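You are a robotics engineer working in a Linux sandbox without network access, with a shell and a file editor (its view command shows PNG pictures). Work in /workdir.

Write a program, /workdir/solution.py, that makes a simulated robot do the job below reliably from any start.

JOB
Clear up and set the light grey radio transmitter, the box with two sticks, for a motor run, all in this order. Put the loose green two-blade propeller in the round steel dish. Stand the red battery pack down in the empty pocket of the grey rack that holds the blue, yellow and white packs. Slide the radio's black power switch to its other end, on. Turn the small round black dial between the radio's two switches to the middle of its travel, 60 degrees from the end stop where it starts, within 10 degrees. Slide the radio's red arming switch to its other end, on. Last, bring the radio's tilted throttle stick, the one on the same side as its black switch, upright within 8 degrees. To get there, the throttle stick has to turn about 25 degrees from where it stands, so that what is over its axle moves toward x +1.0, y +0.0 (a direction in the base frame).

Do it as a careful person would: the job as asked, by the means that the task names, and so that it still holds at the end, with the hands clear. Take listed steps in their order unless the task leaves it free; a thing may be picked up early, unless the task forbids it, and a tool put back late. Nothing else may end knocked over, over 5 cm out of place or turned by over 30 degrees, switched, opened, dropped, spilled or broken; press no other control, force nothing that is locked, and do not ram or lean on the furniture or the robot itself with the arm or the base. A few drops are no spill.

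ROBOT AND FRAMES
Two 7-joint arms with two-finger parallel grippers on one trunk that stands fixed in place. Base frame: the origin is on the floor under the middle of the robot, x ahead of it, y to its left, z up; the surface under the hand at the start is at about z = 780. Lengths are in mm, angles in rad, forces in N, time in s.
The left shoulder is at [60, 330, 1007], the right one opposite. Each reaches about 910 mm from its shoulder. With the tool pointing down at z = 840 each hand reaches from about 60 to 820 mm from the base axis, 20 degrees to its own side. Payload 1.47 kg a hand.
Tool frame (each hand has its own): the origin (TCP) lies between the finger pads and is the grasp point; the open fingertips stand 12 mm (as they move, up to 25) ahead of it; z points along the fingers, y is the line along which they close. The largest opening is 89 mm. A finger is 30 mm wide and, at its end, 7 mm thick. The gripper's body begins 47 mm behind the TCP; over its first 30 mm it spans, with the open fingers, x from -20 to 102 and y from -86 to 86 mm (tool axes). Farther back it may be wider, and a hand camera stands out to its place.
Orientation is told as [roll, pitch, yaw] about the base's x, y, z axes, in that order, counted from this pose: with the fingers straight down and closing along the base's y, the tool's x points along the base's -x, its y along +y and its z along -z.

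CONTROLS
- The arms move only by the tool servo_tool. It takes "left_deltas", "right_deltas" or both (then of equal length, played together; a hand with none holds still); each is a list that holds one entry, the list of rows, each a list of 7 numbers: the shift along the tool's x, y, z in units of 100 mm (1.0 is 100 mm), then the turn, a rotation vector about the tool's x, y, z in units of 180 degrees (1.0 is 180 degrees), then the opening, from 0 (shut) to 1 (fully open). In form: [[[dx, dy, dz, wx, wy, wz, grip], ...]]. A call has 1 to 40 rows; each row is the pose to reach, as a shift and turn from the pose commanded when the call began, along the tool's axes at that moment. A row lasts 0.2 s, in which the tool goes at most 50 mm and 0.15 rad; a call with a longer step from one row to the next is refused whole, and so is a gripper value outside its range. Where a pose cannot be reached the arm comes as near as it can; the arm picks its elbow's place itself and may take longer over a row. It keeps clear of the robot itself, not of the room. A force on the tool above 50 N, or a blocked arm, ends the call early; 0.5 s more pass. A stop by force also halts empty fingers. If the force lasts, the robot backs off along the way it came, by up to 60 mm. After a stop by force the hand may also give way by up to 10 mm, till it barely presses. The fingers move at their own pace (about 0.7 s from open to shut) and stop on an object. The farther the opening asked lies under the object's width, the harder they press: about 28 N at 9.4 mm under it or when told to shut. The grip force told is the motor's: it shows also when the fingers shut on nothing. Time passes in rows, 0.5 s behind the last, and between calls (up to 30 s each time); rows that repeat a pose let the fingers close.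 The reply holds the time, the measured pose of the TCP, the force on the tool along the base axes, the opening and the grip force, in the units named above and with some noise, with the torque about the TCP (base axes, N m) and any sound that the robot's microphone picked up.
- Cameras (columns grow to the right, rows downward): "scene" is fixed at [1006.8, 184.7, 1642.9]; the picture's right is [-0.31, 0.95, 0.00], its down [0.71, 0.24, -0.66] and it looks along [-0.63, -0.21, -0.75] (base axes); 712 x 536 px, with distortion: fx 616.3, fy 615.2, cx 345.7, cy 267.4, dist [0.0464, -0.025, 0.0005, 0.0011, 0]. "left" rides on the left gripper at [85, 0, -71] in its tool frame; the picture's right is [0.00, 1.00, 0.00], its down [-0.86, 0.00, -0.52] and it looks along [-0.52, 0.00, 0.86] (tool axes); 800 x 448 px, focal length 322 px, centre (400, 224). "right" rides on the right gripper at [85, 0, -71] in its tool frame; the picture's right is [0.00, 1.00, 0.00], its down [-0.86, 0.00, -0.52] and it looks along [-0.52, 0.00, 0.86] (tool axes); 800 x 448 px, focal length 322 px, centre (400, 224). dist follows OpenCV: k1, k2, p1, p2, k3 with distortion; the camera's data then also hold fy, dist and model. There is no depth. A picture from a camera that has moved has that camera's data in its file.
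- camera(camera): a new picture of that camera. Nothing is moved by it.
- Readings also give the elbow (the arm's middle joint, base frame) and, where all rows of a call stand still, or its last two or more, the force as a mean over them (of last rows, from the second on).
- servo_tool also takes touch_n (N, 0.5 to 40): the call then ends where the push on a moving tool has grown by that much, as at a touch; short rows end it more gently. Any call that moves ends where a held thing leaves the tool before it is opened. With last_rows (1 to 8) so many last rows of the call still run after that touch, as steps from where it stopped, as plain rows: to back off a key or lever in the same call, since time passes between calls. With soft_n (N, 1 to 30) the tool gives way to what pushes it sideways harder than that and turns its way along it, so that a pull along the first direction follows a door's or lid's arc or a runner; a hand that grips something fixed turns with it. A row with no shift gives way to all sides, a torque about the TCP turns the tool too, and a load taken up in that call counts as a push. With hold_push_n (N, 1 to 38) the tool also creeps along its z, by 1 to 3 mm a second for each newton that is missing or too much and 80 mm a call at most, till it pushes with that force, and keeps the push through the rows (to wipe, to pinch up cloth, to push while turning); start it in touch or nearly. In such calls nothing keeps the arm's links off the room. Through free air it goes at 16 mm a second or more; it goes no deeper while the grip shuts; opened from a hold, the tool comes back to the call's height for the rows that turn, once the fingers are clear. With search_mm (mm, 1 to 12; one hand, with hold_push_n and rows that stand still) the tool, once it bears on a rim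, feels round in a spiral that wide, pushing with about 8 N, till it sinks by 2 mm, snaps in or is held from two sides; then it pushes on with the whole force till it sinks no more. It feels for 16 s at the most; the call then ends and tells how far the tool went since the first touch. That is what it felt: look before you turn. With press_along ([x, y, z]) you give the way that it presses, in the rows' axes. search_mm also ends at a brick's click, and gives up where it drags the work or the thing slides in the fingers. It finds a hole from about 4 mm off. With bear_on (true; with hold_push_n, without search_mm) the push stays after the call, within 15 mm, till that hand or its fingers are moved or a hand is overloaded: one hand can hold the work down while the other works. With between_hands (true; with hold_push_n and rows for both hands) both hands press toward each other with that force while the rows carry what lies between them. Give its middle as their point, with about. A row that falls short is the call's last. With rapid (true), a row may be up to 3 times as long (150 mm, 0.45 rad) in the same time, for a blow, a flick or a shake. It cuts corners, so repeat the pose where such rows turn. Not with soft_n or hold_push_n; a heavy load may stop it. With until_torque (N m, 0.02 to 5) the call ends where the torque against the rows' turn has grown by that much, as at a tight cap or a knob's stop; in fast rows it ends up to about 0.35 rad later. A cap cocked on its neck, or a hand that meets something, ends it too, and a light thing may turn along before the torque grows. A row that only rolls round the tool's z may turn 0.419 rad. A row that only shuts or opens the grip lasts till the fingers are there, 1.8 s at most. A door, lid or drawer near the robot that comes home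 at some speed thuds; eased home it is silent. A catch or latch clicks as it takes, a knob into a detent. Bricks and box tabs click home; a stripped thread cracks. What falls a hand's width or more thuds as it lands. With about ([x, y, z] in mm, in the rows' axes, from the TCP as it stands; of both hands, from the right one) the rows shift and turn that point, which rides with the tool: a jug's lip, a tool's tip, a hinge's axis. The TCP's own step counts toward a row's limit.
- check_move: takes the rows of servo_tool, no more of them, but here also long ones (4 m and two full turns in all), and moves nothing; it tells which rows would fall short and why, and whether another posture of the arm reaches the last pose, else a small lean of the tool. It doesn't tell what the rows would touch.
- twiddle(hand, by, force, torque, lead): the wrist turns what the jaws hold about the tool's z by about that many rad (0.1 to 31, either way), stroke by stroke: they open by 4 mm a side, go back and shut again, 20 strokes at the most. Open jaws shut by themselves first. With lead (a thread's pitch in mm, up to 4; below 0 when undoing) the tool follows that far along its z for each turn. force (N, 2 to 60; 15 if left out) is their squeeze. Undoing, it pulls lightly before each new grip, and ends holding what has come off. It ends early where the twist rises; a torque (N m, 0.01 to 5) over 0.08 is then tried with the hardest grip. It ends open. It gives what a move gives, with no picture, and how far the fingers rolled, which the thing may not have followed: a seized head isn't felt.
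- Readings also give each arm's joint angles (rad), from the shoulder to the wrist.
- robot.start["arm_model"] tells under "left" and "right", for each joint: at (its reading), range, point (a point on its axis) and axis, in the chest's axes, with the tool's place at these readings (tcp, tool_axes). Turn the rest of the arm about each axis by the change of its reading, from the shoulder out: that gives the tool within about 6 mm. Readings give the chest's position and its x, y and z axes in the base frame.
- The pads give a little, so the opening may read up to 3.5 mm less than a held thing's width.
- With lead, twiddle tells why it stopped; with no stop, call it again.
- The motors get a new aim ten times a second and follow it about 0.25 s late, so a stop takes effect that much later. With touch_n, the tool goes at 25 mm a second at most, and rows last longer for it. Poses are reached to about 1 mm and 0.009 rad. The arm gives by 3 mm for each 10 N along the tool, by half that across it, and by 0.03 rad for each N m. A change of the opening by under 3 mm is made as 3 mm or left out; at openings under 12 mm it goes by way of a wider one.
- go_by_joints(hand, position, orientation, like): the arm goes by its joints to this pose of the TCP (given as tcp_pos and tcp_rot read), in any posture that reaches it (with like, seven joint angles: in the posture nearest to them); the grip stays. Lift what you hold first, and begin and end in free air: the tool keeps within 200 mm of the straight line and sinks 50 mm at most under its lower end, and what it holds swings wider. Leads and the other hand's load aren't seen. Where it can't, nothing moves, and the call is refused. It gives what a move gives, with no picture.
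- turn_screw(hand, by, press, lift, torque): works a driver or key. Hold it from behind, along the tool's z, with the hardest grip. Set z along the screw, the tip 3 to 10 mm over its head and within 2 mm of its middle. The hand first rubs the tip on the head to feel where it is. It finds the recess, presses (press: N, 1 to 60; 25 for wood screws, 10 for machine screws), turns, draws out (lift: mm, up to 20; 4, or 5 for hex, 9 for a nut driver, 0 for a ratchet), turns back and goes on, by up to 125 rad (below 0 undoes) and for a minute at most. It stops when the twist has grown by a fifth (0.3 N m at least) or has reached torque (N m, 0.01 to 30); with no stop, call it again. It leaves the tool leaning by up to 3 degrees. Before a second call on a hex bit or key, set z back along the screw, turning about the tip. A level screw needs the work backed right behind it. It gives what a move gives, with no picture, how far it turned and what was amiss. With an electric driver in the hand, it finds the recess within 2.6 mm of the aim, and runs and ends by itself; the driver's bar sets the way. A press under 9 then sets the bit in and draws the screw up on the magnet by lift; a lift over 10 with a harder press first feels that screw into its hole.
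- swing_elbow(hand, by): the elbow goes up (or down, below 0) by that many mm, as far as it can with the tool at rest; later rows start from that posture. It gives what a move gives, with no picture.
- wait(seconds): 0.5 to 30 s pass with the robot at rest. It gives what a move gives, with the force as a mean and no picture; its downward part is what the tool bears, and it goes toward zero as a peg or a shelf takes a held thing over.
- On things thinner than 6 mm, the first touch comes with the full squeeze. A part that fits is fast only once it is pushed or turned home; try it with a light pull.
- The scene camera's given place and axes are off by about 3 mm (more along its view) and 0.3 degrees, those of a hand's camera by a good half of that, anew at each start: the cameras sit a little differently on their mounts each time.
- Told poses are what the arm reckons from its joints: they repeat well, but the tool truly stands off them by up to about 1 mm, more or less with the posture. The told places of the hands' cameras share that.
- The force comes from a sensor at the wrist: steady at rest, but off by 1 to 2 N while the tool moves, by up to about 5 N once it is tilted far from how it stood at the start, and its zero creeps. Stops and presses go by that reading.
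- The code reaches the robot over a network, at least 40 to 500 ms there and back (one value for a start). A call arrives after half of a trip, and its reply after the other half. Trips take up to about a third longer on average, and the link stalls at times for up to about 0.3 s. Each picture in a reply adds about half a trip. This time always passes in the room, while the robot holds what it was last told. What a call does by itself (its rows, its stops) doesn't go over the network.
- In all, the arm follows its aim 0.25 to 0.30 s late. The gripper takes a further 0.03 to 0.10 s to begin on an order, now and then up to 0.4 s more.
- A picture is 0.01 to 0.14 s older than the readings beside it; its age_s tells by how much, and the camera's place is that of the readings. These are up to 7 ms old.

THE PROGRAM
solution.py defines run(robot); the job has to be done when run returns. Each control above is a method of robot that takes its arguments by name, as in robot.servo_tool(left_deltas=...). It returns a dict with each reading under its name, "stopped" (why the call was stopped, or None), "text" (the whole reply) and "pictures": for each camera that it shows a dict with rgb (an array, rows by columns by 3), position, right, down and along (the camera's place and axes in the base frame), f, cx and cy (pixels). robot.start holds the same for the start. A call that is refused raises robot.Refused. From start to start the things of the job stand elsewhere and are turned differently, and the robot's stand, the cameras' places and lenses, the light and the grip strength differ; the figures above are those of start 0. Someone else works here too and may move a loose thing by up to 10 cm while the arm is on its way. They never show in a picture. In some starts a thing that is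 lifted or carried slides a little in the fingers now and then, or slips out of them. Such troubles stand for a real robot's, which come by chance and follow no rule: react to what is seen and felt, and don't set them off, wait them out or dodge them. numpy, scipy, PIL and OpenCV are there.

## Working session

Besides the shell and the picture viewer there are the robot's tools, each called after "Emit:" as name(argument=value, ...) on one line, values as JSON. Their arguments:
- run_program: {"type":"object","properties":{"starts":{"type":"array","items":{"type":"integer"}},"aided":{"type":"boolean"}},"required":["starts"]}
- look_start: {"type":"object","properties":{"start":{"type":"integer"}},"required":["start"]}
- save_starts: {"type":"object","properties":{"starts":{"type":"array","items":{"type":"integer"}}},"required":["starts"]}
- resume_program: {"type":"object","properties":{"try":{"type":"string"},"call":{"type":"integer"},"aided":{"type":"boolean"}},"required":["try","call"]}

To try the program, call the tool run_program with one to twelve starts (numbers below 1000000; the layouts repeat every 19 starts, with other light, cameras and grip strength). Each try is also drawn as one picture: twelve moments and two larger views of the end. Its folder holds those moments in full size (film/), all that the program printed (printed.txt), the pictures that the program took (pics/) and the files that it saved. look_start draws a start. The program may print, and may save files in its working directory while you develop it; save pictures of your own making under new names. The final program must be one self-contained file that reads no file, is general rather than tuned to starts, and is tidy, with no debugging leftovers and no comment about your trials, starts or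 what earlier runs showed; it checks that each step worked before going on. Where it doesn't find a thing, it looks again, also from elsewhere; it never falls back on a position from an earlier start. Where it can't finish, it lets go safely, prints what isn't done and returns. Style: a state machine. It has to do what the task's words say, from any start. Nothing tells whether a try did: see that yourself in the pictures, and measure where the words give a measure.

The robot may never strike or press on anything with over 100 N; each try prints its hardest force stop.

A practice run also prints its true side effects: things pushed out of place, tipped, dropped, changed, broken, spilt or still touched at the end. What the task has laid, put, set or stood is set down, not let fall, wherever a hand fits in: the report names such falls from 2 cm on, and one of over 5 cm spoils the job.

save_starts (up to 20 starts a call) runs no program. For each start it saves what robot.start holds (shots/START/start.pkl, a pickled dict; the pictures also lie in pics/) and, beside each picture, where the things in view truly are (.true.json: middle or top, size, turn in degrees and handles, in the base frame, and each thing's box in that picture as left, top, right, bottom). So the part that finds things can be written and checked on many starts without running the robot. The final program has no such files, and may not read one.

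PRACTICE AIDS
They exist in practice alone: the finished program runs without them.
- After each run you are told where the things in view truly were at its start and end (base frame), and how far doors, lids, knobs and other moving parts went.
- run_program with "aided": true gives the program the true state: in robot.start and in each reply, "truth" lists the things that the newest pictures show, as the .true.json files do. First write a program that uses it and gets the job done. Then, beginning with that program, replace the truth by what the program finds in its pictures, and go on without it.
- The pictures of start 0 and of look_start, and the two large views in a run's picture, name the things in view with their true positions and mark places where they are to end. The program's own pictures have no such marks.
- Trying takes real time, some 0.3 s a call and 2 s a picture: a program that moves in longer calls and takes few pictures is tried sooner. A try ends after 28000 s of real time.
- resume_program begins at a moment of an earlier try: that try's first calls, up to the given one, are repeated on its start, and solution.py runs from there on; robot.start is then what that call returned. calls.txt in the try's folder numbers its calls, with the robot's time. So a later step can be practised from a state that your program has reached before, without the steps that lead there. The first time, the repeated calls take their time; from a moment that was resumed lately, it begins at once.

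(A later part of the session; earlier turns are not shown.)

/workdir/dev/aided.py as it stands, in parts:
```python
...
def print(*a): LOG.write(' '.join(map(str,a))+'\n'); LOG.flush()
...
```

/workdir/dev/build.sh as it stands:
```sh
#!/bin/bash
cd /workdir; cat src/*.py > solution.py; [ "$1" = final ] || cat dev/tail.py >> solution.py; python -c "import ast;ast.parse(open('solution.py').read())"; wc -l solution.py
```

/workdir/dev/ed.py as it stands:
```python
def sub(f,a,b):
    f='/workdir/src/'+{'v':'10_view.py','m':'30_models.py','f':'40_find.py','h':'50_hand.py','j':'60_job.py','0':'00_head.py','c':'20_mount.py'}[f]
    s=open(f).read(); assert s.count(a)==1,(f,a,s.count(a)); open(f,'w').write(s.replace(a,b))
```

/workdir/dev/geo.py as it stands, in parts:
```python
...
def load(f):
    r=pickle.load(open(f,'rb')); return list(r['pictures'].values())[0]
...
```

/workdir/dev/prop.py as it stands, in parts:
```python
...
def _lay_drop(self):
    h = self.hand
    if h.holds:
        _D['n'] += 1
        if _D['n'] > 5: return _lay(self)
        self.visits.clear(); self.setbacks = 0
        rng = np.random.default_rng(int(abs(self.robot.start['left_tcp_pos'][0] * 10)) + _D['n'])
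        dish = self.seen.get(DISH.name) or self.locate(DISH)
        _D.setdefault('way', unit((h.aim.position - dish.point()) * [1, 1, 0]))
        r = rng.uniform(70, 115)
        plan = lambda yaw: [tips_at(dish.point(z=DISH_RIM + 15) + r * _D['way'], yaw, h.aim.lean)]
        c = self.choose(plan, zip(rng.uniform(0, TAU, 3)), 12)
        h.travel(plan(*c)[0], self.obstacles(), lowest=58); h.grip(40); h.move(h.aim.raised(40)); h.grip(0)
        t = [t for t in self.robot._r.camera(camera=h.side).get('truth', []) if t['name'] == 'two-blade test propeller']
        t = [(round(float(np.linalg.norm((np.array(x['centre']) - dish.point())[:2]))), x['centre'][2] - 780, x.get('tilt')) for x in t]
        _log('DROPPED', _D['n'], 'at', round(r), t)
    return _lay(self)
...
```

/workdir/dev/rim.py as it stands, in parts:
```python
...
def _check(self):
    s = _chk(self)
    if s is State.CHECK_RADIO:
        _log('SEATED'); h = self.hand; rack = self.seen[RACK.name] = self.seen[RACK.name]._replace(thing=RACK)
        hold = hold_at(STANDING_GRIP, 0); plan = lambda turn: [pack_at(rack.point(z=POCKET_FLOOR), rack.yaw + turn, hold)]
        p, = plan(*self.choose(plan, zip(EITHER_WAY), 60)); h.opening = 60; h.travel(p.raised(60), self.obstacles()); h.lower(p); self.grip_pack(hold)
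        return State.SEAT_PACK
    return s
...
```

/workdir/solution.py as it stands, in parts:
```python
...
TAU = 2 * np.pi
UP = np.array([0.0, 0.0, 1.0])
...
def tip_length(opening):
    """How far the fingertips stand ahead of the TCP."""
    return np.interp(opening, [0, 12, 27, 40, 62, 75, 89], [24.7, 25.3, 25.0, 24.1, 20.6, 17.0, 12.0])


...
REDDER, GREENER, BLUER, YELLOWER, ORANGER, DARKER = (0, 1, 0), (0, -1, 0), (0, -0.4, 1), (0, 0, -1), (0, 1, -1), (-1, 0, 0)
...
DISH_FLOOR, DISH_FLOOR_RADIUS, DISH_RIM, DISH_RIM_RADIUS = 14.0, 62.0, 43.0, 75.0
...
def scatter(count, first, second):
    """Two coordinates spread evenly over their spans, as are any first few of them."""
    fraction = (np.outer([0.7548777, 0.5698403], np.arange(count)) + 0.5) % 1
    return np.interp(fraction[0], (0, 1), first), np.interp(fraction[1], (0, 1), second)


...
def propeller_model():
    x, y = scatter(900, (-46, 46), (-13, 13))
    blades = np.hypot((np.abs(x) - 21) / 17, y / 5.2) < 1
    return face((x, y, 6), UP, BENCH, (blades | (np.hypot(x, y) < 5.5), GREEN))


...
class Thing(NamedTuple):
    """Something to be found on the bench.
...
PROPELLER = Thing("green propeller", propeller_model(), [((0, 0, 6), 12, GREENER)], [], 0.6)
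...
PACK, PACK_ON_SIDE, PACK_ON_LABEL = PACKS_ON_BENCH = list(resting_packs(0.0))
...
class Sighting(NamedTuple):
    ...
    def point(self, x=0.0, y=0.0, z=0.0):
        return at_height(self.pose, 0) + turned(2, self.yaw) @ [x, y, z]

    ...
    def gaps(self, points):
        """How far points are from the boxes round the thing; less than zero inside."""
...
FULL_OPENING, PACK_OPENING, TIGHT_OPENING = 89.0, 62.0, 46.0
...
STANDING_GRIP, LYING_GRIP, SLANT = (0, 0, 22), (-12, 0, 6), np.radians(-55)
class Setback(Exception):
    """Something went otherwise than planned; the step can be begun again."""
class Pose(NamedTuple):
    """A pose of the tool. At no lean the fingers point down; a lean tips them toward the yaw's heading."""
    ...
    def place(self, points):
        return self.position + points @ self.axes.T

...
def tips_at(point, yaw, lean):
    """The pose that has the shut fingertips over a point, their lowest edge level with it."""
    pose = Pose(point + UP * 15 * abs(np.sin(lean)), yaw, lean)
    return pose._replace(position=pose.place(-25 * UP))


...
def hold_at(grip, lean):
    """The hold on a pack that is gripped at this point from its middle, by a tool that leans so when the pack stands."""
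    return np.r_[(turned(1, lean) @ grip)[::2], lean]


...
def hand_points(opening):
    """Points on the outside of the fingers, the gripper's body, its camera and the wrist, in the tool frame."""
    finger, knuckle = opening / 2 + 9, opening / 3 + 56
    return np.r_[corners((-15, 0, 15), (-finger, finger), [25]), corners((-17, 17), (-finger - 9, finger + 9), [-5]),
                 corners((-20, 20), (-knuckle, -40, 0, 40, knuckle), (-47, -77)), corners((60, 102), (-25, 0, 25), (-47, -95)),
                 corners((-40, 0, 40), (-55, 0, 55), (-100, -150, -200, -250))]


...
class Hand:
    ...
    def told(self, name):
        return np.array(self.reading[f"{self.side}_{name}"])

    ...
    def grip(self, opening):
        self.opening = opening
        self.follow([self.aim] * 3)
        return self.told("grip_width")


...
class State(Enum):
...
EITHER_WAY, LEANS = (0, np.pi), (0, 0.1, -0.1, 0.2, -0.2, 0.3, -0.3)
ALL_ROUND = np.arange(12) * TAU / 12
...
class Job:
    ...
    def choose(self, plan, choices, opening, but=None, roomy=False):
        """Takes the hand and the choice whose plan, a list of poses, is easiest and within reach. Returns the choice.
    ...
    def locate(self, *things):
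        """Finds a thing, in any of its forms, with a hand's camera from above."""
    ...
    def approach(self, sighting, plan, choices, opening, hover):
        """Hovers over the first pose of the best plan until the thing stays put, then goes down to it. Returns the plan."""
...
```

View /workdir/dev/o.jpg

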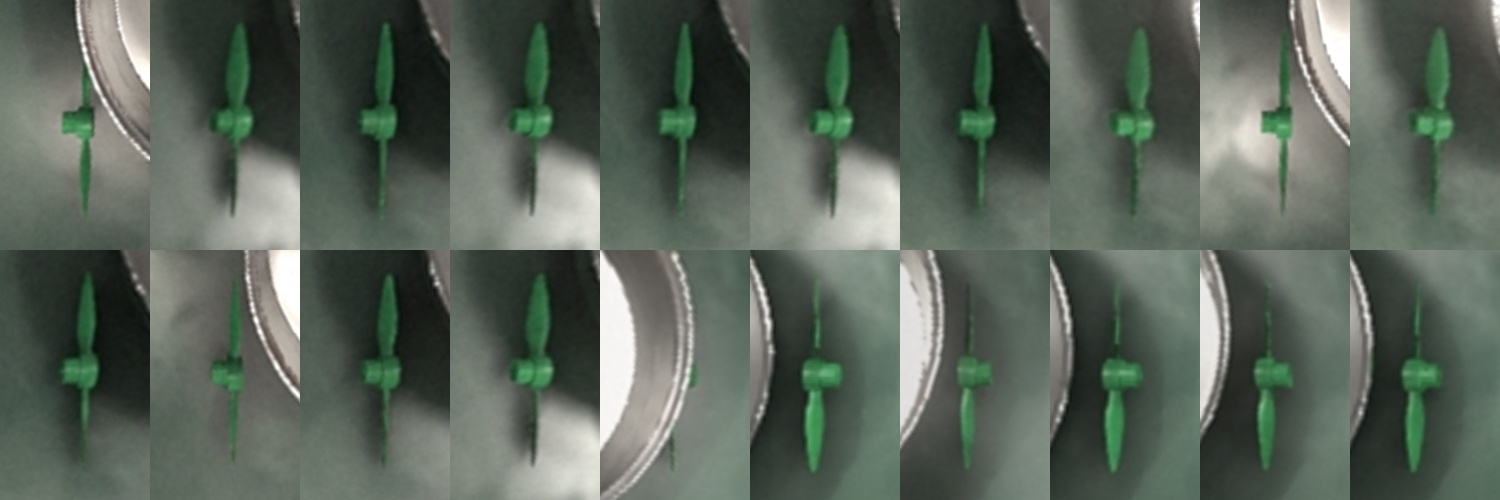

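```bash
cd /workdir/dev && python - <<'E'
from ed import sub
sub('m','''def propeller_model():
    x, y = scatter(900, (-46, 46), (-13, 13))
    blades = np.hypot((np.abs(x) - 21) / 17, y / 5.2) < 1
''','''def propeller_model(blade_width):
    x, y = scatter(900, (-46, 46), (-13, 13))
    blades = np.hypot((np.abs(x) - 21) / 17, 2 * y / blade_width) < 1
''')
sub('m','''PROPELLER = Thing("green propeller", propeller_model(), [((0, 0, 6), 12, GREENER)], [], 0.6)
DISH = Thing("steel dish", None, [], [((-70, 70), (-70, 70), DISH_RIM)], 0.6)
''','''PROPELLER = Thing("green propeller", propeller_model(10.4), [((0, 0, 6), 12, GREENER)], [], 0.6)
PROPELLER_ON_EDGE = PROPELLER._replace(model=propeller_model(6.0), sure=0.53)
DISH = Thing("steel dish", None, [], [((-x, x), (-y, y), DISH_RIM) for x, y in ((77, 26), (55, 55), (26, 77))], 0.6)
''')
sub('m','''PACK_SIZE = np.array([33.0, 38.0, 72.0])
''','''PROPELLER_LENGTH, PROPELLER_WIDTH = 76.0, 11.0
PACK_SIZE = np.array([33.0, 38.0, 72.0])
''')
sub('h','''def tips_at(point, yaw, lean):
    """The pose that has the shut fingertips over a point, their lowest edge level with it."""
    pose = Pose(point + UP * 15 * abs(np.sin(lean)), yaw, lean)
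    return pose._replace(position=pose.place(-25 * UP))
''','''def tips_at(point, yaw, lean, opening=0.0):
    """The pose that has the fingertips over a point, their lowest edge level with it."""
    pose = Pose(point + UP * 15 * abs(np.sin(lean)), yaw, lean)
    return pose._replace(position=pose.place(-tip_length(opening) * UP))
''')
sub('j','''        dish = self.seen.get(DISH.name) or self.locate(DISH)

        def plan(propeller, turn, lean, yaw_at_dish):
            return [tips_at(propeller.point(z=2), propeller.yaw + turn, lean), tips_at(dish.point(z=DISH_RIM + 15), yaw_at_dish, lean)]

        self.approach(self.locate(PROPELLER), plan, itertools.product(EITHER_WAY, LEANS[:5], ALL_ROUND[::2]), opening=40, hover=80)
        if not 5 < self.hand.grip(0) < 16:
            self.hand.grip(40)
            raise Setback("the fingers missed the propeller")
        return State.LAY_PROPELLER

    def lay_propeller(self):
        hand, lean = self.hand, self.hand.aim.lean
''','''        """Grips the propeller across its hub, or by its ends where no finger fits beside it."""
        dish = self.seen.get(DISH.name) or self.locate(DISH)
        propeller = self.locate(PROPELLER, PROPELLER_ON_EDGE)
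        cramped = min(dish.gaps(propeller.point(y=side * 35)) for side in (-1, 1)) < 0
        by_ends = cramped != (self.visits[State.TAKE_PROPELLER] > 5)
        width, asides = (PROPELLER_LENGTH, (-9, 0, 9)) if by_ends else (PROPELLER_WIDTH, (0,))

        def plan(propeller, turn, aside, lean, yaw_at_dish):
            return [tips_at(propeller.point(0, aside, 2), propeller.yaw + turn + by_ends * TAU / 4, lean, width),
                    tips_at(dish.point(z=DISH_RIM + 15), yaw_at_dish, lean, width)]

        choices = itertools.product(EITHER_WAY, asides, LEANS, ALL_ROUND[::2])
        self.approach(propeller, plan, choices, opening=min(width + 29, FULL_OPENING), hover=80)
        self.take_hold(width - 6, width + 5, PROPELLER)
        return State.LAY_PROPELLER

    def lay_propeller(self):
        hand, lean, width = self.hand, self.hand.aim.lean, self.hand.told("grip_width")
''')
sub('j','''            return [tips_at(dish.point(z=DISH_FLOOR + 2), yaw, lean)]

        choice = self.choose(plan, zip(hand.aim.yaw + ALL_ROUND), 12, but=DISH.name)''','''            return [tips_at(dish.point(z=DISH_FLOOR + 2), yaw, lean, width)]

        choice = self.choose(plan, zip(hand.aim.yaw + ALL_ROUND), width, but=DISH.name)''')
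sub('j','''        hand.grip(30)
''','''        hand.grip(min(width + 19, FULL_OPENING))
''')
sub('j','''        self.grip_pack(hold_at(STANDING_GRIP, pose.lean))
        return State.SEAT_PACK

    def grip_pack(self, hold):
        opening = self.hand.opening
        if not 29 < self.hand.grip(0) < 42:
            self.hand.grip(opening)
            raise Setback("the fingers missed the pack")
        self.hand.hold = hold
''','''        self.take_hold(*PACK_GRIP_WIDTHS, PACK, hold_at(STANDING_GRIP, pose.lean))
        return State.SEAT_PACK
''')
sub('j','''        self.grip_pack(hold_at(np.multiply(LYING_GRIP, (way, 1, 1)), pose.lean + way * TAU / 4))''','''        self.take_hold(*PACK_GRIP_WIDTHS, PACK, hold_at(np.multiply(LYING_GRIP, (way, 1, 1)), pose.lean + way * TAU / 4))''')
sub('j','''        return poses

    # States
''','''        return poses

    def take_hold(self, least, most, thing, hold=None):
        """Shuts the fingers, and checks that they stop at a width that the thing has."""
        opening = self.hand.opening
        if not least < self.hand.grip(0) < most:
            self.hand.grip(opening)
            raise Setback(f"the fingers missed the {thing.name}")
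        self.hand.hold = hold

    # States
''')
sub('h','''TURN_STEP = 0.13
''','''PACK_GRIP_WIDTHS = 29.0, 42.0
TURN_STEP = 0.13
''')
sub('h','''        points = hand_points(self.opening)
''','''        points = hand_points(max(self.opening, self.told("grip_width") * self.holds))
''')
E
cd ..; sed -i 's/self.grip_pack(hold)/self.take_hold(29, 42, PACK, hold)/' dev/rim.py; sed -i 's/h.grip(40); h.move(h.aim.raised(40))/h.grip(min(89, h.told("grip_width") + 25)); h.move(h.aim.raised(40))/; s/yaw, h.aim.lean)\]/yaw, h.aim.lean, h.told("grip_width"))]/' dev/prop.py; python - <<'E'
import json,glob
for t in json.load(open(glob.glob('/workdir/shots/0/pics/*scene*.true.json')[0])):
    if isinstance(t,dict) and ('prop' in t['name'] or 'dish' in t['name']): print(t)
E
dev/build.sh; cat dev/prop.py >> solution.py
```

```text
1298 solution.py
```

Emit:
run_program(starts=[0,2,7,12], aided=true)

```text
start 0: the program ran to its end; ended at 200 s after 133 calls; force stops 0; side effects: two-blade test propeller was let fall 5 cm into its place; picture: runs/016_start0/film.png
truly, at the start (base frame, mm): two-blade test propeller middle [280.0, -336.0, 786.0], turned -67.0 degrees; dish top [535.0, -450.0, 794.0], turned -90.0 degrees; flight pack middle [445.0, 331.0, 816.0], turned 179.0 degrees; first rack pocket top [522.0, 340.0, 786.0], turned 29.0 degrees; radio power switch middle [590.0, 70.0, 828.0], slid to 0.0 (shut 0.0, open 12.0); model dial middle [580.0, 10.0, 830.0], turned to -60.0 degrees (shut -60.0, open 60.0); arming switch middle [590.0, -38.0, 828.0], slid to 0.0 (shut 0.0, open 12.0); throttle stick middle [521.0, 62.0, 846.0], turned to -25.0 degrees (shut -25.0, open 25.0); yaw gimbal middle [534.0, 62.0, 818.0], turned to 0.0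 degrees (shut -25.0, open 25.0); roll stick middle [534.0, -42.0, 849.0], turned to 0.0 degrees (shut -25.0, open 25.0); pitch gimbal middle [534.0, -42.0, 818.0], turned to -0.0 degrees (shut -25.0, open 25.0); flight pack middle [575.0, 369.0, 822.0], turned 29.0 degrees; radio transmitter middle [583.0, 10.0, 804.0], turned -90.0 degrees; alcohol spray bottle trigger middle [260.0, -469.0, 960.0], turned to -0.0 degrees (shut 0.0, open 20.0); cell checker middle [550.0, -250.0, 794.0], turned -90.0 degrees
truly, at the end (base frame, mm): two-blade test propeller middle [451.0, -424.0, 786.0], turned -71.0 degrees; dish top [535.0, -449.0, 794.0], turned -89.0 degrees; flight pack middle [445.0, 331.0, 816.0], turned 179.0 degrees; first rack pocket top [522.0, 340.0, 786.0], turned 29.0 degrees; radio power switch middle [590.0, 70.0, 828.0], slid to 0.0 (shut 0.0, open 12.0); model dial middle [580.0, 10.0, 830.0], turned to -60.0 degrees (shut -60.0, open 60.0); arming switch middle [590.0, -38.0, 828.0], slid to 0.0 (shut 0.0, open 12.0); throttle stick middle [521.0, 62.0, 846.0], turned to -25.0 degrees (shut -25.0, open 25.0); alcohol spray bottle trigger middle [260.0, -469.0, 960.0], turned to -0.0 degrees (shut 0.0, open 20.0); alcohol spray bottle middle [260.0, -500.0, 892.0], turned -90.0 degrees; sponge middle [385.0, -490.0, 796.0]; flight pack middle [575.0, 369.0, 822.0], turned 29.0 degrees; steel parts dish middle [535.0, -449.0, 801.0], turned -89.0 degrees; cell checker middle [550.0, -250.0, 794.0], turned -90.0 degrees; flight pack middle [627.0, 399.0, 822.0], turned 29.0 degrees; battery rack middle [601.0, 384.0, 794.0], turned 29.0 degrees
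truly, parts that move: radio power switch slides from 0 (shut) to 12 (open) mm: 0 at the start, 0 to 0 on the way, 0 at the end; model dial turns from -60 (shut) to 60 (open) degrees: -60 at the start, -60 to -60 on the way, -60 at the end; arming switch slides from 0 (shut) to 12 (open) mm: 0 at the start, 0 to 0 on the way, 0 at the end; throttle stick turns from -25 (shut) to 25 (open) degrees: -25 at the start, -25 to -25 on the way, -25 at the end; yaw gimbal turns from -25 (shut) to 25 (open) degrees: 0 at the start, 0 to 0 on the way, 0 at the end; roll stick turns from -25 (shut) to 25 (open) degrees: 0 at the start, 0 to 0 on the way, 0 at the end; pitch gimbal turns from -25 (shut) to 25 (open) degrees: -0 at the start, -0 to -0 on the way, -0 at the end; alcohol spray bottle trigger turns from 0 (shut) to 20 (open) degrees: -0 at the start, -0 to -0 on the way, -0 at the end
TAKE_PROPELLER: the hand touched something on its way down
TAKE_PROPELLER: the hand touched something on its way down
TAKE_PROPELLER: the hand touched something on its way down
TAKE_PROPELLER: the hand touched something on its way down
TAKE_PROPELLER: the fingers missed the green propeller
TAKE_PROPELLER: the hand touched something on its way down
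TAKE_PROPELLER: the hand touched something on its way down
TAKE_PROPELLER: the hand touched something on its way down
Stopped at TAKE_PROPELLER: the hand touched something on its way down. Not done: put the propeller in the dish; stand the red pack in the rack; slide the power switch on; turn the dial to the middle; slide the arming switch on; bring the throttle stick upright.

start 2: the program ran to its end; ended at 526 s after 329 calls; force stops 0; side effects: test prop tipped; test prop was dropped, not set down; two-blade test propeller was let fall 10 cm into its place; picture: runs/016_start2/film.png
truly, at the start (base frame, mm): two-blade test propeller middle [311.0, -177.0, 786.0], turned -3.0 degrees; dish top [585.0, -550.0, 794.0], turned -90.0 degrees; flight pack middle [388.0, 56.0, 816.0], turned -176.0 degrees; first rack pocket top [539.0, 365.0, 786.0], turned -14.0 degrees; radio power switch middle [640.0, -30.0, 828.0], slid to 0.0 (shut 0.0, open 12.0); model dial middle [630.0, -90.0, 830.0], turned to -60.0 degrees (shut -60.0, open 60.0); arming switch middle [640.0, -138.0, 828.0], slid to 0.0 (shut 0.0, open 12.0); throttle stick middle [571.0, -38.0, 846.0], turned to -25.0 degrees (shut -25.0, open 25.0); roll stick middle [584.0, -142.0, 849.0], turned to 0.0 degrees (shut -25.0, open 25.0); pitch gimbal middle [584.0, -142.0, 818.0], turned to -0.0 degrees (shut -25.0, open 25.0); alcohol spray bottle trigger middle [310.0, -569.0, 960.0], turned to -0.0 degrees (shut 0.0, open 20.0); yaw gimbal middle [584.0, -38.0, 818.0], turned to 0.0 degrees (shut -25.0, open 25.0); radio transmitter middle [633.0, -90.0, 804.0], turned -90.0 degrees; flight pack middle [597.0, 350.0, 822.0], turned -14.0 degrees; cell checker middle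 [600.0, -350.0, 794.0], turned -90.0 degrees
truly, at the end (base frame, mm): two-blade test propeller middle [490.0, -598.0, 814.0], turned -158.0 degrees; dish top [585.0, -550.0, 794.0], turned -90.0 degrees; flight pack middle [388.0, 56.0, 816.0], turned -176.0 degrees; first rack pocket top [539.0, 365.0, 786.0], turned -14.0 degrees; radio power switch middle [640.0, -30.0, 828.0], slid to 0.0 (shut 0.0, open 12.0); model dial middle [630.0, -90.0, 830.0], turned to -60.0 degrees (shut -60.0, open 60.0); arming switch middle [640.0, -138.0, 828.0], slid to 0.0 (shut 0.0, open 12.0); throttle stick middle [571.0, -38.0, 846.0], turned to -25.0 degrees (shut -25.0, open 25.0); alcohol spray bottle trigger middle [310.0, -569.0, 960.0], turned to -0.0 degrees (shut 0.0, open 20.0); alcohol spray bottle middle [310.0, -600.0, 892.0], turned -90.0 degrees; flight pack middle [597.0, 350.0, 822.0], turned -14.0 degrees; roll stick middle [584.0, -142.0, 849.0], turned to 0.0 degrees (shut -25.0, open 25.0); cell checker middle [600.0, -350.0, 794.0], turned -90.0 degrees; sponge middle [436.0, -591.0, 796.0]; pitch gimbal middle [584.0, -142.0, 818.0], turned to -0.0 degrees (shut -25.0, open 25.0); battery rack middle [626.0, 343.0, 794.0], turned -14.0 degrees
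truly, parts that move: radio power switch slides from 0 (shut) to 12 (open) mm: 0 at the start, 0 to 0 on the way, 0 at the end; model dial turns from -60 (shut) to 60 (open) degrees: -60 at the start, -60 to -60 on the way, -60 at the end; arming switch slides from 0 (shut) to 12 (open) mm: 0 at the start, 0 to 0 on the way, 0 at the end; throttle stick turns from -25 (shut) to 25 (open) degrees: -25 at the start, -25 to -25 on the way, -25 at the end; roll stick turns from -25 (shut) to 25 (open) degrees: 0 at the start, 0 to 0 on the way, 0 at the end; pitch gimbal turns from -25 (shut) to 25 (open) degrees: -0 at the start, -0 to -0 on the way, -0 at the end; alcohol spray bottle trigger turns from 0 (shut) to 20 (open) degrees: -0 at the start, -0 to -0 on the way, -0 at the end; yaw gimbal turns from -25 (shut) to 25 (open) degrees: 0 at the start, 0 to 0 on the way, 0 at the end
TAKE_PROPELLER: the green propeller isn't where it was
TAKE_PROPELLER: the green propeller isn't where it was
TAKE_PROPELLER: the right hand fell short of its aim
back_off: the right hand fell short of its aim
TAKE_PROPELLER: the green propeller isn't to be seen
TAKE_PROPELLER: the green propeller isn't to be seen
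TAKE_PROPELLER: the green propeller isn't to be seen
TAKE_PROPELLER: the green propeller isn't to be seen
TAKE_PROPELLER: the green propeller isn't to be seen
Stopped at TAKE_PROPELLER: the green propeller isn't to be seen. Not done: put the propeller in the dish; stand the red pack in the rack; slide the power switch on; turn the dial to the middle; slide the arming switch on; bring the throttle stick upright.

start 7: the program ran to its end; ended at 319 s after 204 calls; force stops 0; side effects: test prop was dropped, not set down; two-blade test propeller was let fall 6 cm into its place; picture: runs/016_start7/film.png
truly, at the start (base frame, mm): two-blade test propeller middle [307.0, -237.0, 786.0], turned 148.0 degrees; dish top [585.0, -500.0, 794.0], turned -90.0 degrees; flight pack middle [366.0, 351.0, 816.0], turned 48.0 degrees; first rack pocket top [506.0, 210.0, 786.0], turned 35.0 degrees; radio power switch middle [640.0, 20.0, 828.0], slid to 0.0 (shut 0.0, open 12.0); model dial middle [630.0, -40.0, 830.0], turned to -60.0 degrees (shut -60.0, open 60.0); arming switch middle [640.0, -88.0, 828.0], slid to 0.0 (shut 0.0, open 12.0); throttle stick middle [571.0, 12.0, 846.0], turned to -25.0 degrees (shut -25.0, open 25.0); alcohol spray bottle trigger middle [310.0, -519.0, 960.0], turned to -0.0 degrees (shut 0.0, open 20.0); roll stick middle [584.0, -92.0, 849.0], turned to 0.0 degrees (shut -25.0, open 25.0); pitch gimbal middle [584.0, -92.0, 818.0], turned to -0.0 degrees (shut -25.0, open 25.0); flight pack middle [555.0, 245.0, 822.0], turned 35.0 degrees; cell checker middle [600.0, -300.0, 794.0], turned -90.0 degrees; alcohol spray bottle middle [310.0, -550.0, 892.0], turned -90.0 degrees; yaw gimbal middle [584.0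, 12.0, 818.0], turned to 0.0 degrees (shut -25.0, open 25.0); radio transmitter middle [633.0, -40.0, 804.0], turned -90.0 degrees
truly, at the end (base frame, mm): two-blade test propeller middle [527.0, -424.0, 786.0], turned -166.0 degrees; dish top [584.0, -500.0, 794.0], turned -92.0 degrees; flight pack middle [366.0, 351.0, 816.0], turned 48.0 degrees; first rack pocket top [506.0, 210.0, 786.0], turned 35.0 degrees; radio power switch middle [640.0, 20.0, 828.0], slid to 0.0 (shut 0.0, open 12.0); model dial middle [630.0, -40.0, 830.0], turned to -60.0 degrees (shut -60.0, open 60.0); arming switch middle [640.0, -88.0, 828.0], slid to 0.0 (shut 0.0, open 12.0); throttle stick middle [571.0, 12.0, 846.0], turned to -25.0 degrees (shut -25.0, open 25.0); alcohol spray bottle trigger middle [310.0, -519.0, 960.0], turned to -0.0 degrees (shut 0.0, open 20.0); alcohol spray bottle middle [310.0, -550.0, 892.0], turned -90.0 degrees; flight pack middle [555.0, 245.0, 822.0], turned 35.0 degrees; sponge middle [435.0, -540.0, 796.0]; flight pack middle [603.0, 279.0, 822.0], turned 35.0 degrees; battery rack middle [579.0, 262.0, 794.0], turned 35.0 degrees; cell checker middle [600.0, -300.0, 794.0], turned -90.0 degrees; flight pack middle [652.0, 314.0, 822.0], turned 35.0 degrees
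truly, parts that move: radio power switch slides from 0 (shut) to 12 (open) mm: 0 at the start, 0 to 0 on the way, 0 at the end; model dial turns from -60 (shut) to 60 (open) degrees: -60 at the start, -60 to -60 on the way, -60 at the end; arming switch slides from 0 (shut) to 12 (open) mm: 0 at the start, 0 to 0 on the way, 0 at the end; throttle stick turns from -25 (shut) to 25 (open) degrees: -25 at the start, -25 to -25 on the way, -25 at the end; alcohol spray bottle trigger turns from 0 (shut) to 20 (open) degrees: -0 at the start, -0 to -0 on the way, -0 at the end; roll stick turns from -25 (shut) to 25 (open) degrees: 0 at the start, 0 to 0 on the way, 0 at the end; pitch gimbal turns from -25 (shut) to 25 (open) degrees: -0 at the start, -0 to -0 on the way, -0 at the end; yaw gimbal turns from -25 (shut) to 25 (open) degrees: 0 at the start, 0 to 0 on the way, 0 at the end
TAKE_PROPELLER: the hand touched something on its way down
TAKE_PROPELLER: the hand touched something on its way down
TAKE_PROPELLER: the hand touched something on its way down
TAKE_PROPELLER: the hand touched something on its way down
TAKE_PROPELLER: the hand touched something on its way down
TAKE_PROPELLER: the green propeller isn't where it was
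TAKE_PROPELLER: the green propeller isn't where it was
TAKE_PROPELLER: the green propeller isn't where it was
TAKE_PROPELLER: the green propeller isn't where it was
TAKE_PROPELLER: the green propeller isn't where it was
TAKE_PROPELLER: the hand touched something on its way down
TAKE_PROPELLER: the hand touched something on its way down
TAKE_PROPELLER: the hand touched something on its way down
Stopped at TAKE_PROPELLER: the hand touched something on its way down. Not done: put the propeller in the dish; stand the red pack in the rack; slide the power switch on; turn the dial to the middle; slide the arming switch on; bring the throttle stick upright.

start 12: the program ran to its end; ended at 500 s after 479 calls; force stops 1, the hardest at 50 N; side effects: none; picture: runs/016_start12/film.png
truly, at the start (base frame, mm): two-blade test propeller middle [514.0, -323.0, 786.0], turned 91.0 degrees; dish top [635.0, -500.0, 794.0], turned -90.0 degrees; flight pack middle [377.0, 405.0, 816.0], turned 148.0 degrees; first rack pocket top [796.0, 314.0, 786.0], turned 160.0 degrees; radio power switch middle [690.0, 20.0, 828.0], slid to 0.0 (shut 0.0, open 12.0); model dial middle [680.0, -40.0, 830.0], turned to -60.0 degrees (shut -60.0, open 60.0); arming switch middle [690.0, -88.0, 828.0], slid to 0.0 (shut 0.0, open 12.0); throttle stick middle [621.0, 12.0, 846.0], turned to -25.0 degrees (shut -25.0, open 25.0); alcohol spray bottle trigger middle [360.0, -519.0, 960.0], turned to -0.0 degrees (shut 0.0, open 20.0); yaw gimbal middle [634.0, 12.0, 818.0], turned to 0.0 degrees (shut -25.0, open 25.0); roll stick middle [634.0, -92.0, 849.0], turned to 0.0 degrees (shut -25.0, open 25.0)
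truly, at the end (base frame, mm): two-blade test propeller middle [448.0, 105.0, 786.0], turned 71.0 degrees; dish top [635.0, -500.0, 794.0], turned -90.0 degrees; flight pack middle [377.0, 405.0, 816.0], turned 148.0 degrees; first rack pocket top [796.0, 314.0, 786.0], turned 160.0 degrees; radio power switch middle [690.0, 20.0, 828.0], slid to 0.0 (shut 0.0, open 12.0); model dial middle [680.0, -40.0, 830.0], turned to -60.0 degrees (shut -60.0, open 60.0); arming switch middle [690.0, -88.0, 828.0], slid to 0.0 (shut 0.0, open 12.0); throttle stick middle [621.0, 12.0, 846.0], turned to -25.0 degrees (shut -25.0, open 25.0); alcohol spray bottle trigger middle [360.0, -519.0, 960.0], turned to -0.0 degrees (shut 0.0, open 20.0); alcohol spray bottle middle [360.0, -550.0, 892.0], turned -90.0 degrees; sponge middle [485.0, -540.0, 796.0]; flight pack middle [626.0, 376.0, 822.0], turned 160.0 degrees; cell checker middle [650.0, -300.0, 794.0], turned -90.0 degrees
truly, parts that move: radio power switch slides from 0 (shut) to 12 (open) mm: 0 at the start, 0 to 0 on the way, 0 at the end; model dial turns from -60 (shut) to 60 (open) degrees: -60 at the start, -60 to -60 on the way, -60 at the end; arming switch slides from 0 (shut) to 12 (open) mm: 0 at the start, 0 to 0 on the way, 0 at the end; throttle stick turns from -25 (shut) to 25 (open) degrees: -25 at the start, -25 to -25 on the way, -25 at the end; alcohol spray bottle trigger turns from 0 (shut) to 20 (open) degrees: -0 at the start, -0 to -0 on the way, -0 at the end; yaw gimbal turns from -25 (shut) to 25 (open) degrees: 0 at the start, 0 to 0 on the way, 0 at the end; roll stick turns from -25 (shut) to 25 (open) degrees: 0 at the start, 0 to 0 on the way, 0 at the end; yellow-ringed motor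 bell turns from 0 (shut) to 360 (open) degrees: 0 at the start, 0 to 0 on the way, 0 at the end
TAKE_PROPELLER: stopped in row 1 (right hand): the force on the tool passed its limit at 50 N (the readings are from after the stop); the commanded pose is now the measured one
TAKE_PROPELLER: the green propeller isn't to be seen
TAKE_PROPELLER: the green propeller isn't to be seen
TAKE_PROPELLER: the green propeller isn't to be seen
TAKE_PROPELLER: the green propeller isn't to be seen
TAKE_PROPELLER: the green propeller isn't to be seen
TAKE_PROPELLER: the green propeller isn't to be seen
TAKE_PROPELLER: the green propeller isn't to be seen
Stopped at TAKE_PROPELLER: the green propeller isn't to be seen. Not done: put the propeller in the dish; stand the red pack in the rack; slide the power switch on; turn the dial to the middle; slide the arming switch on; bring the throttle stick upright.
```

```bash
cd /workdir && grep DROPPED runs/016*/log.txt; for s in 12 0; do echo "--- $s"; awk '/DROPPED/{c++} c>=1' runs/016_start$s/log.txt | grep -v "search\|pic" | sed -n 5,32p | cut -c1-170; done; echo --- 2; awk '/DROPPED/{c++} c>=2' runs/016_start2/log.txt | grep -v "search\|pic" | sed -n 5,45p | cut -c1-170
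```

```text
runs/016_start0/log.txt:DROPPED 1 at 99 [(92, 6.0, 0)]
runs/016_start12/log.txt:DROPPED 1 at 83 [(82, 6.0, 0)]
runs/016_start2/log.txt:DROPPED 1 at 114 [(116, 6.0, 0)]
runs/016_start2/log.txt:DROPPED 2 at 94 [(119, 6.0, 0)]
runs/016_start2/log.txt:DROPPED 3 at 87 [(89, 6.0, 0)]
runs/016_start7/log.txt:DROPPED 1 at 85 [(103, 6.0, 0)]
runs/016_start7/log.txt:DROPPED 2 at 98 [(109, 6.0, 0)]
runs/016_start7/log.txt:DROPPED 3 at 89 [(94, 6.0, 90)]
--- 12
   r 3 [ 588.7 -431.7  910. ] y-135 l0 top 910 err [ 0.2  0.1 -0.5] F [-0.1 -0.1  0.2] w 88.9 c 28 
   r 6 [ 656.7 -487.5 1010. ] y-150 l0 top 1010 err [-0.1 -0.2 -0.2] F [ 0.2 -0.5  0.4] w 88.9 c 30 
      green_in_dish 0.0
== TAKE_PROPELLER t 56.4
   r 8 [ 526.5 -299.1 1010. ] y-120 l0 top 1010 err [ 0.3  0.6 -0.5] F [-0.2 -0.4  0.2] w 88.9 c 34 
   r 6 [ 607.6 -408.8 1040. ] y-120 l0 top 1040 err [-0.3 -0.5  0.5] F [-0.3 -0.5  0.2] w 88.9 c 38 
   r 11 [ 581.4 -425.1  878.6] y-54 l0 top 1040 err [ 0.1 -0.6 -0.3] F [ 0.2 -0.3  0.4] w 88.9 c 41 
      follow green propeller (587.1,-431.2,36.6) m0.61
   r 1 [ 581.7 -423.9  878.6] y-53 l0 top 879 err [0.2 0.5 0.1] F [ 0.2 -0.5  0.2] w 88.9 c 43 
   r 21 [ 581.7 -423.9  798.6] y-53 l0 top 875 err [ 0.  -0.5  0.4] F [ 0.  -0.3  0.2] w 88.9 c 44 
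      follow green propeller (586.1,-429.3,35.6) m0.49
   r 3 [ 581.7 -423.9  798.6] y-53 l0 top 799 err [ 3.  -0.1  9. ] F [3.7 0.5 5.1] w 44.5 c 46 ['stops so far: 1, the hardest at 50 N', 'stopped in row 1 (right hand): th
!!  Setback stopped in row 1 (right hand): the force on the tool passed its limit at 50 N (the readings are from after the stop); the commanded pose is now the measured o
   r 2 [ 584.7 -424.   832.6] y-53 l0 top 833 err [-1.7 -0.4 -1.5] F [ 0.1 -0.5  0.1] w 44.5 c 47 ['stops so far: 1, the hardest at 50 N']
== TAKE_PROPELLER t 82.4
   r 12 [ 495.6 -452.6 1010. ] y-60 l0 top 1010 err [-1.2 -1.5 -1.1] F [ 0.1 -0.1  0.5] w 44.5 c 49 ['stops so far: 1, the hardest at 50 N']
   r 8 [ 422.1 -347.6 1040. ] y-60 l0 top 1040 err [-0.7 -0.9  0.2] F [-0.1 -0.2  0.5] w 44.5 c 53 ['stops so far: 1, the hardest at 50 N']
      check ['right_deltas'] right hand would fall short: row 13, 14, 15, 16 (row 13: the arm is stretched; short by 38.0 mm and 0.035 rad; no clear posture reaches the l
      check ['right_deltas'] right hand would fall short: row 12, 13, 14, 15, 16 (row 12: the arm is stretched; short by 7.0 mm and 0.017 rad; no clear posture reaches th
      check ['right_deltas'] right hand would fall short: row 12, 13, 14, 15, 16 (row 12: the arm is stretched; short by 23.0 mm and 0.017 rad; no clear posture reaches t
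      check ['right_deltas'] right hand would fall short: row 12, 13, 14, 15, 16 (row 12: the arm is stretched; short by 23.0 mm and 0.0 rad; no clear posture reaches the
      check ['right_deltas'] right hand would fall short: row 12, 13, 14, 15, 16 (row 12: the arm is stretched; short by 23.0 mm and 0.0 rad; no clear posture reaches the
      check ['right_deltas'] right hand would fall short: row 13, 14, 15, 16, 17 (row 13: the arm is stretched; short by 35.0 mm and 0.035 rad; no clear posture reaches t
      check ['right_deltas'] right hand would fall short: row 12, 13, 14, 15, 16 (row 12: the arm is stretched; short by 22.0 mm and 0.0 rad; no clear posture reaches the
      check ['right_deltas'] right hand would fall short: row 11, 12, 13, 14, 15, 16 (row 11: the arm is stretched; short by 7.0 mm and 0.017 rad; no clear posture reache
      check ['right_deltas'] right hand would fall short: row 11, 12, 13, 14, 15, 16 (row 11: the arm is stretched; short by 5.0 mm and 0.0 rad; no clear posture reaches 
      check ['right_deltas'] right hand would fall short: row 13, 14, 15, 16, 17, 18 (row 13: the arm is stretched; short by 29.0 mm and 0.052 rad; no clear posture reach
      check ['right_deltas'] right hand would fall short: row 12, 13, 14, 15, 16, 17 (row 12: the arm is stretched; short by 15.0 mm and 0.017 rad; no clear posture reach
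--- 0
   r 3 [ 444.8 -409.   910. ] y-59 l0 top 910 err [ 0.8 -0.1  0.5] F [0.2 0.  0.1] w 88.7 c 28 
   r 6 [ 522.5 -428.3 1010. ] y-60 l0 top 1010 err [0.1 0.9 0.2] F [ 0.1 -0.2  0.1] w 88.7 c 30 
      green_in_dish 0.0
== TAKE_PROPELLER t 49.6
   r 10 [ 257.3 -319.9 1010. ] y-30 l0 top 1010 err [-0.4 -0.2 -0.7] F [ 0.   0.  -0.1] w 88.7 c 34 
   r 5 [ 330.  -329.8 1100. ] y-34 l0 top 1100 err [0.5 0.  0.3] F [ 0.1 -0.1  0.1] w 88.7 c 37 
   l 9 [ 598.2  359.4 1040. ] y30 l0 top 1100 err [ 0.2  0.  -0.3] F [-0.4  0.5  0.2] w 88.7 c 39 
   l 9 [ 330.   330.2 1100. ] y34 l0 top 1100 err [-0.3 -0.1  0.7] F [-0.1  0.4  0. ] w 88.7 c 41 
   r 6 [ 427.1 -363.9 1040. ] y-60 l0 top 1100 err [ 0.2 -0.1 -0.1] F [0.1 0.  0. ] w 88.7 c 43 
   r 6 [ 444.8 -407.5  890.6] y-57 l17 top 1040 err [0.2 0.1 0.1] F [ 0.2 -0.1  0.1] w 40.5 c 46 
      follow green propeller (447.7,-411.8,302.3) m0.63
   r 1 [ 443.7 -405.5  890.6] y-58 l17 top 891 err [-0.3 -0.2  0. ] F [-0.1  0.  -0.1] w 40.5 c 48 
   r 21 [ 443.7 -405.5  810.6] y-58 l17 top 887 err [ 0.4 -0.2 31.1] F [-0.6 -0.6  1.9] w 40.5 c 49 ['stopped in row 15 (right hand): the force on the tool changed by as 
!!  Setback the hand touched something on its way down
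   r 5 [ 443.7 -405.5  910. ] y-58 l17 top 910 err [-0.   0.4 -0.3] F [-0.2  0.2  0.2] w 40.5 c 50 
== TAKE_PROPELLER t 77.2
   r 5 [ 435.2 -390.2 1010. ] y-60 l0 top 1010 err [ 0.3 -0.1 -0.1] F [0.  0.3 0.3] w 40.5 c 52 
   r 5 [ 445.3 -407.9  890.6] y-56 l17 top 1010 err [-0.2 -0.  -0.2] F [0.  0.3 0.1] w 40.5 c 55 
      follow green propeller (448.0,-411.7,122.6) m0.62
   r 1 [ 443.9 -405.4  890.6] y-57 l17 top 891 err [-0.1 -0.2 -0.6] F [0.  0.3 0.2] w 40.5 c 57 
   r 21 [ 443.9 -405.4  810.6] y-57 l17 top 887 err [ 0.1 -0.4 30.7] F [-0.7 -0.5  2. ] w 40.5 c 58 ['stopped in row 15 (right hand): the force on the tool changed by as 
!!  Setback the hand touched something on its way down
   r 5 [ 443.9 -405.4  910. ] y-57 l17 top 910 err [0.1 0.1 0. ] F [0.1 0.2 0. ] w 40.5 c 59 
== TAKE_PROPELLER t 88.8
   r 11 [ 460.5 -390.  1010. ] y-120 l0 top 1010 err [ 0.2  0.  -0.3] F [-0.4  0.  -0.1] w 40.5 c 61 
   r 11 [ 439.1 -396.4  890.6] y-59 l17 top 1010 err [-0.1 -0.2 -0.1] F [-0.1  0.2  0.2] w 40.5 c 64 
      follow green propeller (448.5,-412.8,122.6) m0.63
   r 3 [ 444.5 -406.5  890.6] y-57 l17 top 908 err [ 0.4 -0.4 -0.7] F [-0.1  0.2  0.3] w 40.5 c 67 
--- 2
   r 3 [ 529.5 -477.   910. ] y151 l0 top 910 err [ 0.2 -0.   0. ] F [0.1 0.3 0.4] w 88.7 c 53 
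   r 6 [ 606.7 -565.  1010. ] y150 l0 top 1010 err [-0.5 -0.1 -0.4] F [ 0.  -0.2  0.1] w 88.7 c 55 
      green_in_dish 0.0
== TAKE_PROPELLER t 87.9
   r 5 [ 540.6 -472.  1010. ] y150 l0 top 1010 err [-0.2  0.1 -0.3] F [-0.2 -0.2  0. ] w 88.7 c 59 
   r 5 [ 553.2 -440.8  887.2] y160 l0 top 1010 err [ 0.6  0.6 -0.5] F [0.6 0.5 0. ] w 40.1 c 62 
      follow green propeller (553.9,-440.9,160.6) m0.79
   r 1 [ 553.9 -440.9  887.2] y161 l0 top 887 err [ 0.4 -0.5  0.5] F [ 0.5  0.4 -0.7] w 40.1 c 64 
   r 21 [ 553.9 -440.9  807.2] y161 l0 top 883 err [0.5 0.5 0.4] F [0.1 0.1 0. ] w 40.1 c 65 
      follow green propeller (555.5,-441.8,160.5) m0.66
   r 3 [ 553.9 -440.9  807.2] y161 l0 top 807 err [0.4 0.4 0.2] F [ 0.3  0.3 -0.2] w 11.2 c 67 
   r 24 [ 533.4 -482.4  863.3] y15 l0 top 863 err [-0.3  0.2 -0.7] F [0.4 0.4 0. ] w 11.2 c 69 
   r 3 [ 533.4 -482.4  863.3] y15 l0 top 863 err [-0.3  0.2 -0.7] F [0.2 0.1 0.2] w 36.5 c 70 
   r 2 [ 533.4 -482.4  903.3] y15 l0 top 903 err [ 0.2 -0.4  0.6] F [ 0.6  0.3 -0.2] w 36.5 c 71 
   r 3 [ 533.4 -482.4  903.3] y15 l0 top 903 err [ 0.2 -0.6 -0.2] F [ 0.7  0.6 -0.4] w 0.0 c 72 
DROPPED 3 at 87 [(89, 6.0, 0)]
== LAY_PROPELLER t 110.4
== CHECK_DISH t 110.4
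   r 1 [ 533.4 -482.4  910. ] y15 l0 top 910 err [-0.4  0.2  0.1] F [ 0.2  0.1 -0.5] w 0.0 c 73 
   r 3 [ 533.4 -482.4  910. ] y15 l0 top 910 err [-0.   0.4 -0.2] F [-0.1  0.2 -0.6] w 88.7 c 74 
   r 6 [ 563.3 -565.  1010. ] y30 l0 top 1010 err [-0.2  0.1  0.5] F [ 0.1  0.3 -0.3] w 88.7 c 76 
      green_in_dish 0.0
== TAKE_PROPELLER t 114.9
   r 5 [ 533.8 -454.3 1010. ] y30 l0 top 1010 err [-0.1 -0.2 -0.1] F [ 0.5  0.  -0.2] w 88.7 c 80 
   r 12 [ 533.9 -473.   878.6] y101 l0 top 1010 err [ 0.2  0.1 -0.2] F [ 0.1  0.1 -0.3] w 88.7 c 83 
      follow green propeller (532.3,-483.7,189.4) m0.29
!!  Setback the green propeller isn't where it was
   r 3 [ 533.9 -473.   910. ] y101 l0 top 910 err [ 0.6  0.3 -0.1] F [ 0.2  0.2 -0.2] w 88.7 c 85 
== TAKE_PROPELLER t 123.5
   r 8 [ 523.2 -503.5 1010. ] y60 l0 top 1010 err [ 0.1 -0.2 -0.3] F [ 0.2  0.4 -0.3] w 88.7 c 87 
   r 12 [ 313.2 -202.  1040. ] y90 l0 top 1040 err [-0.1  0.  -0.4] F [ 0.3  0.2 -0.1] w 88.7 c 91 
   r 11 [ 575.2 -387.4 1040. ] y30 l0 top 1040 err [-0.1 -0.2 -0.1] F [0.3 0.2 0. ] w 88.7 c 94 
   r 12 [ 535.1 -472.5  878.6] y101 l0 top 1040 err [-0.1  0.  -0.1] F [0.3 0.3 0.1] w 88.7 c 97 
      follow green propeller (531.0,-483.4,191.4) m0.29
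!!  Setback the green propeller isn't where it was
   r 3 [ 535.1 -472.5  910. ] y101 l0 top 910 err [-0.   0.4  0.2] F [0.5 0.5 0.1] w 88.7 c 99 
== TAKE_PROPELLER t 143.8
   r 5 [ 536.9 -506.4 1010. ] y90 l0 top 1010 err [-0.6 -0.5  0.3] F [0.1 0.1 0.1] w 88.7 c 101 
   r 12 [ 325.8 -198.7 1040. ] y120 l0 top 1040 err [-0.9  0.1 -0.1] F [0.6 0.1 0. ] w 88.7 c 105 
   r 30 [ 330.2 -329.9 1100. ] y-34 l0 top 1100 err [-0.1  0.  -0.2] F [0.3 0.3 0.1] w 88.7 c 107 
   !! go_by_joints [2.62, 0.749, -2.822, 2.246, 0.22, 1.62, -2.819] [ 0.8  -0.84 -0.47  2.24 -0.34  1.67 -2.11]
```

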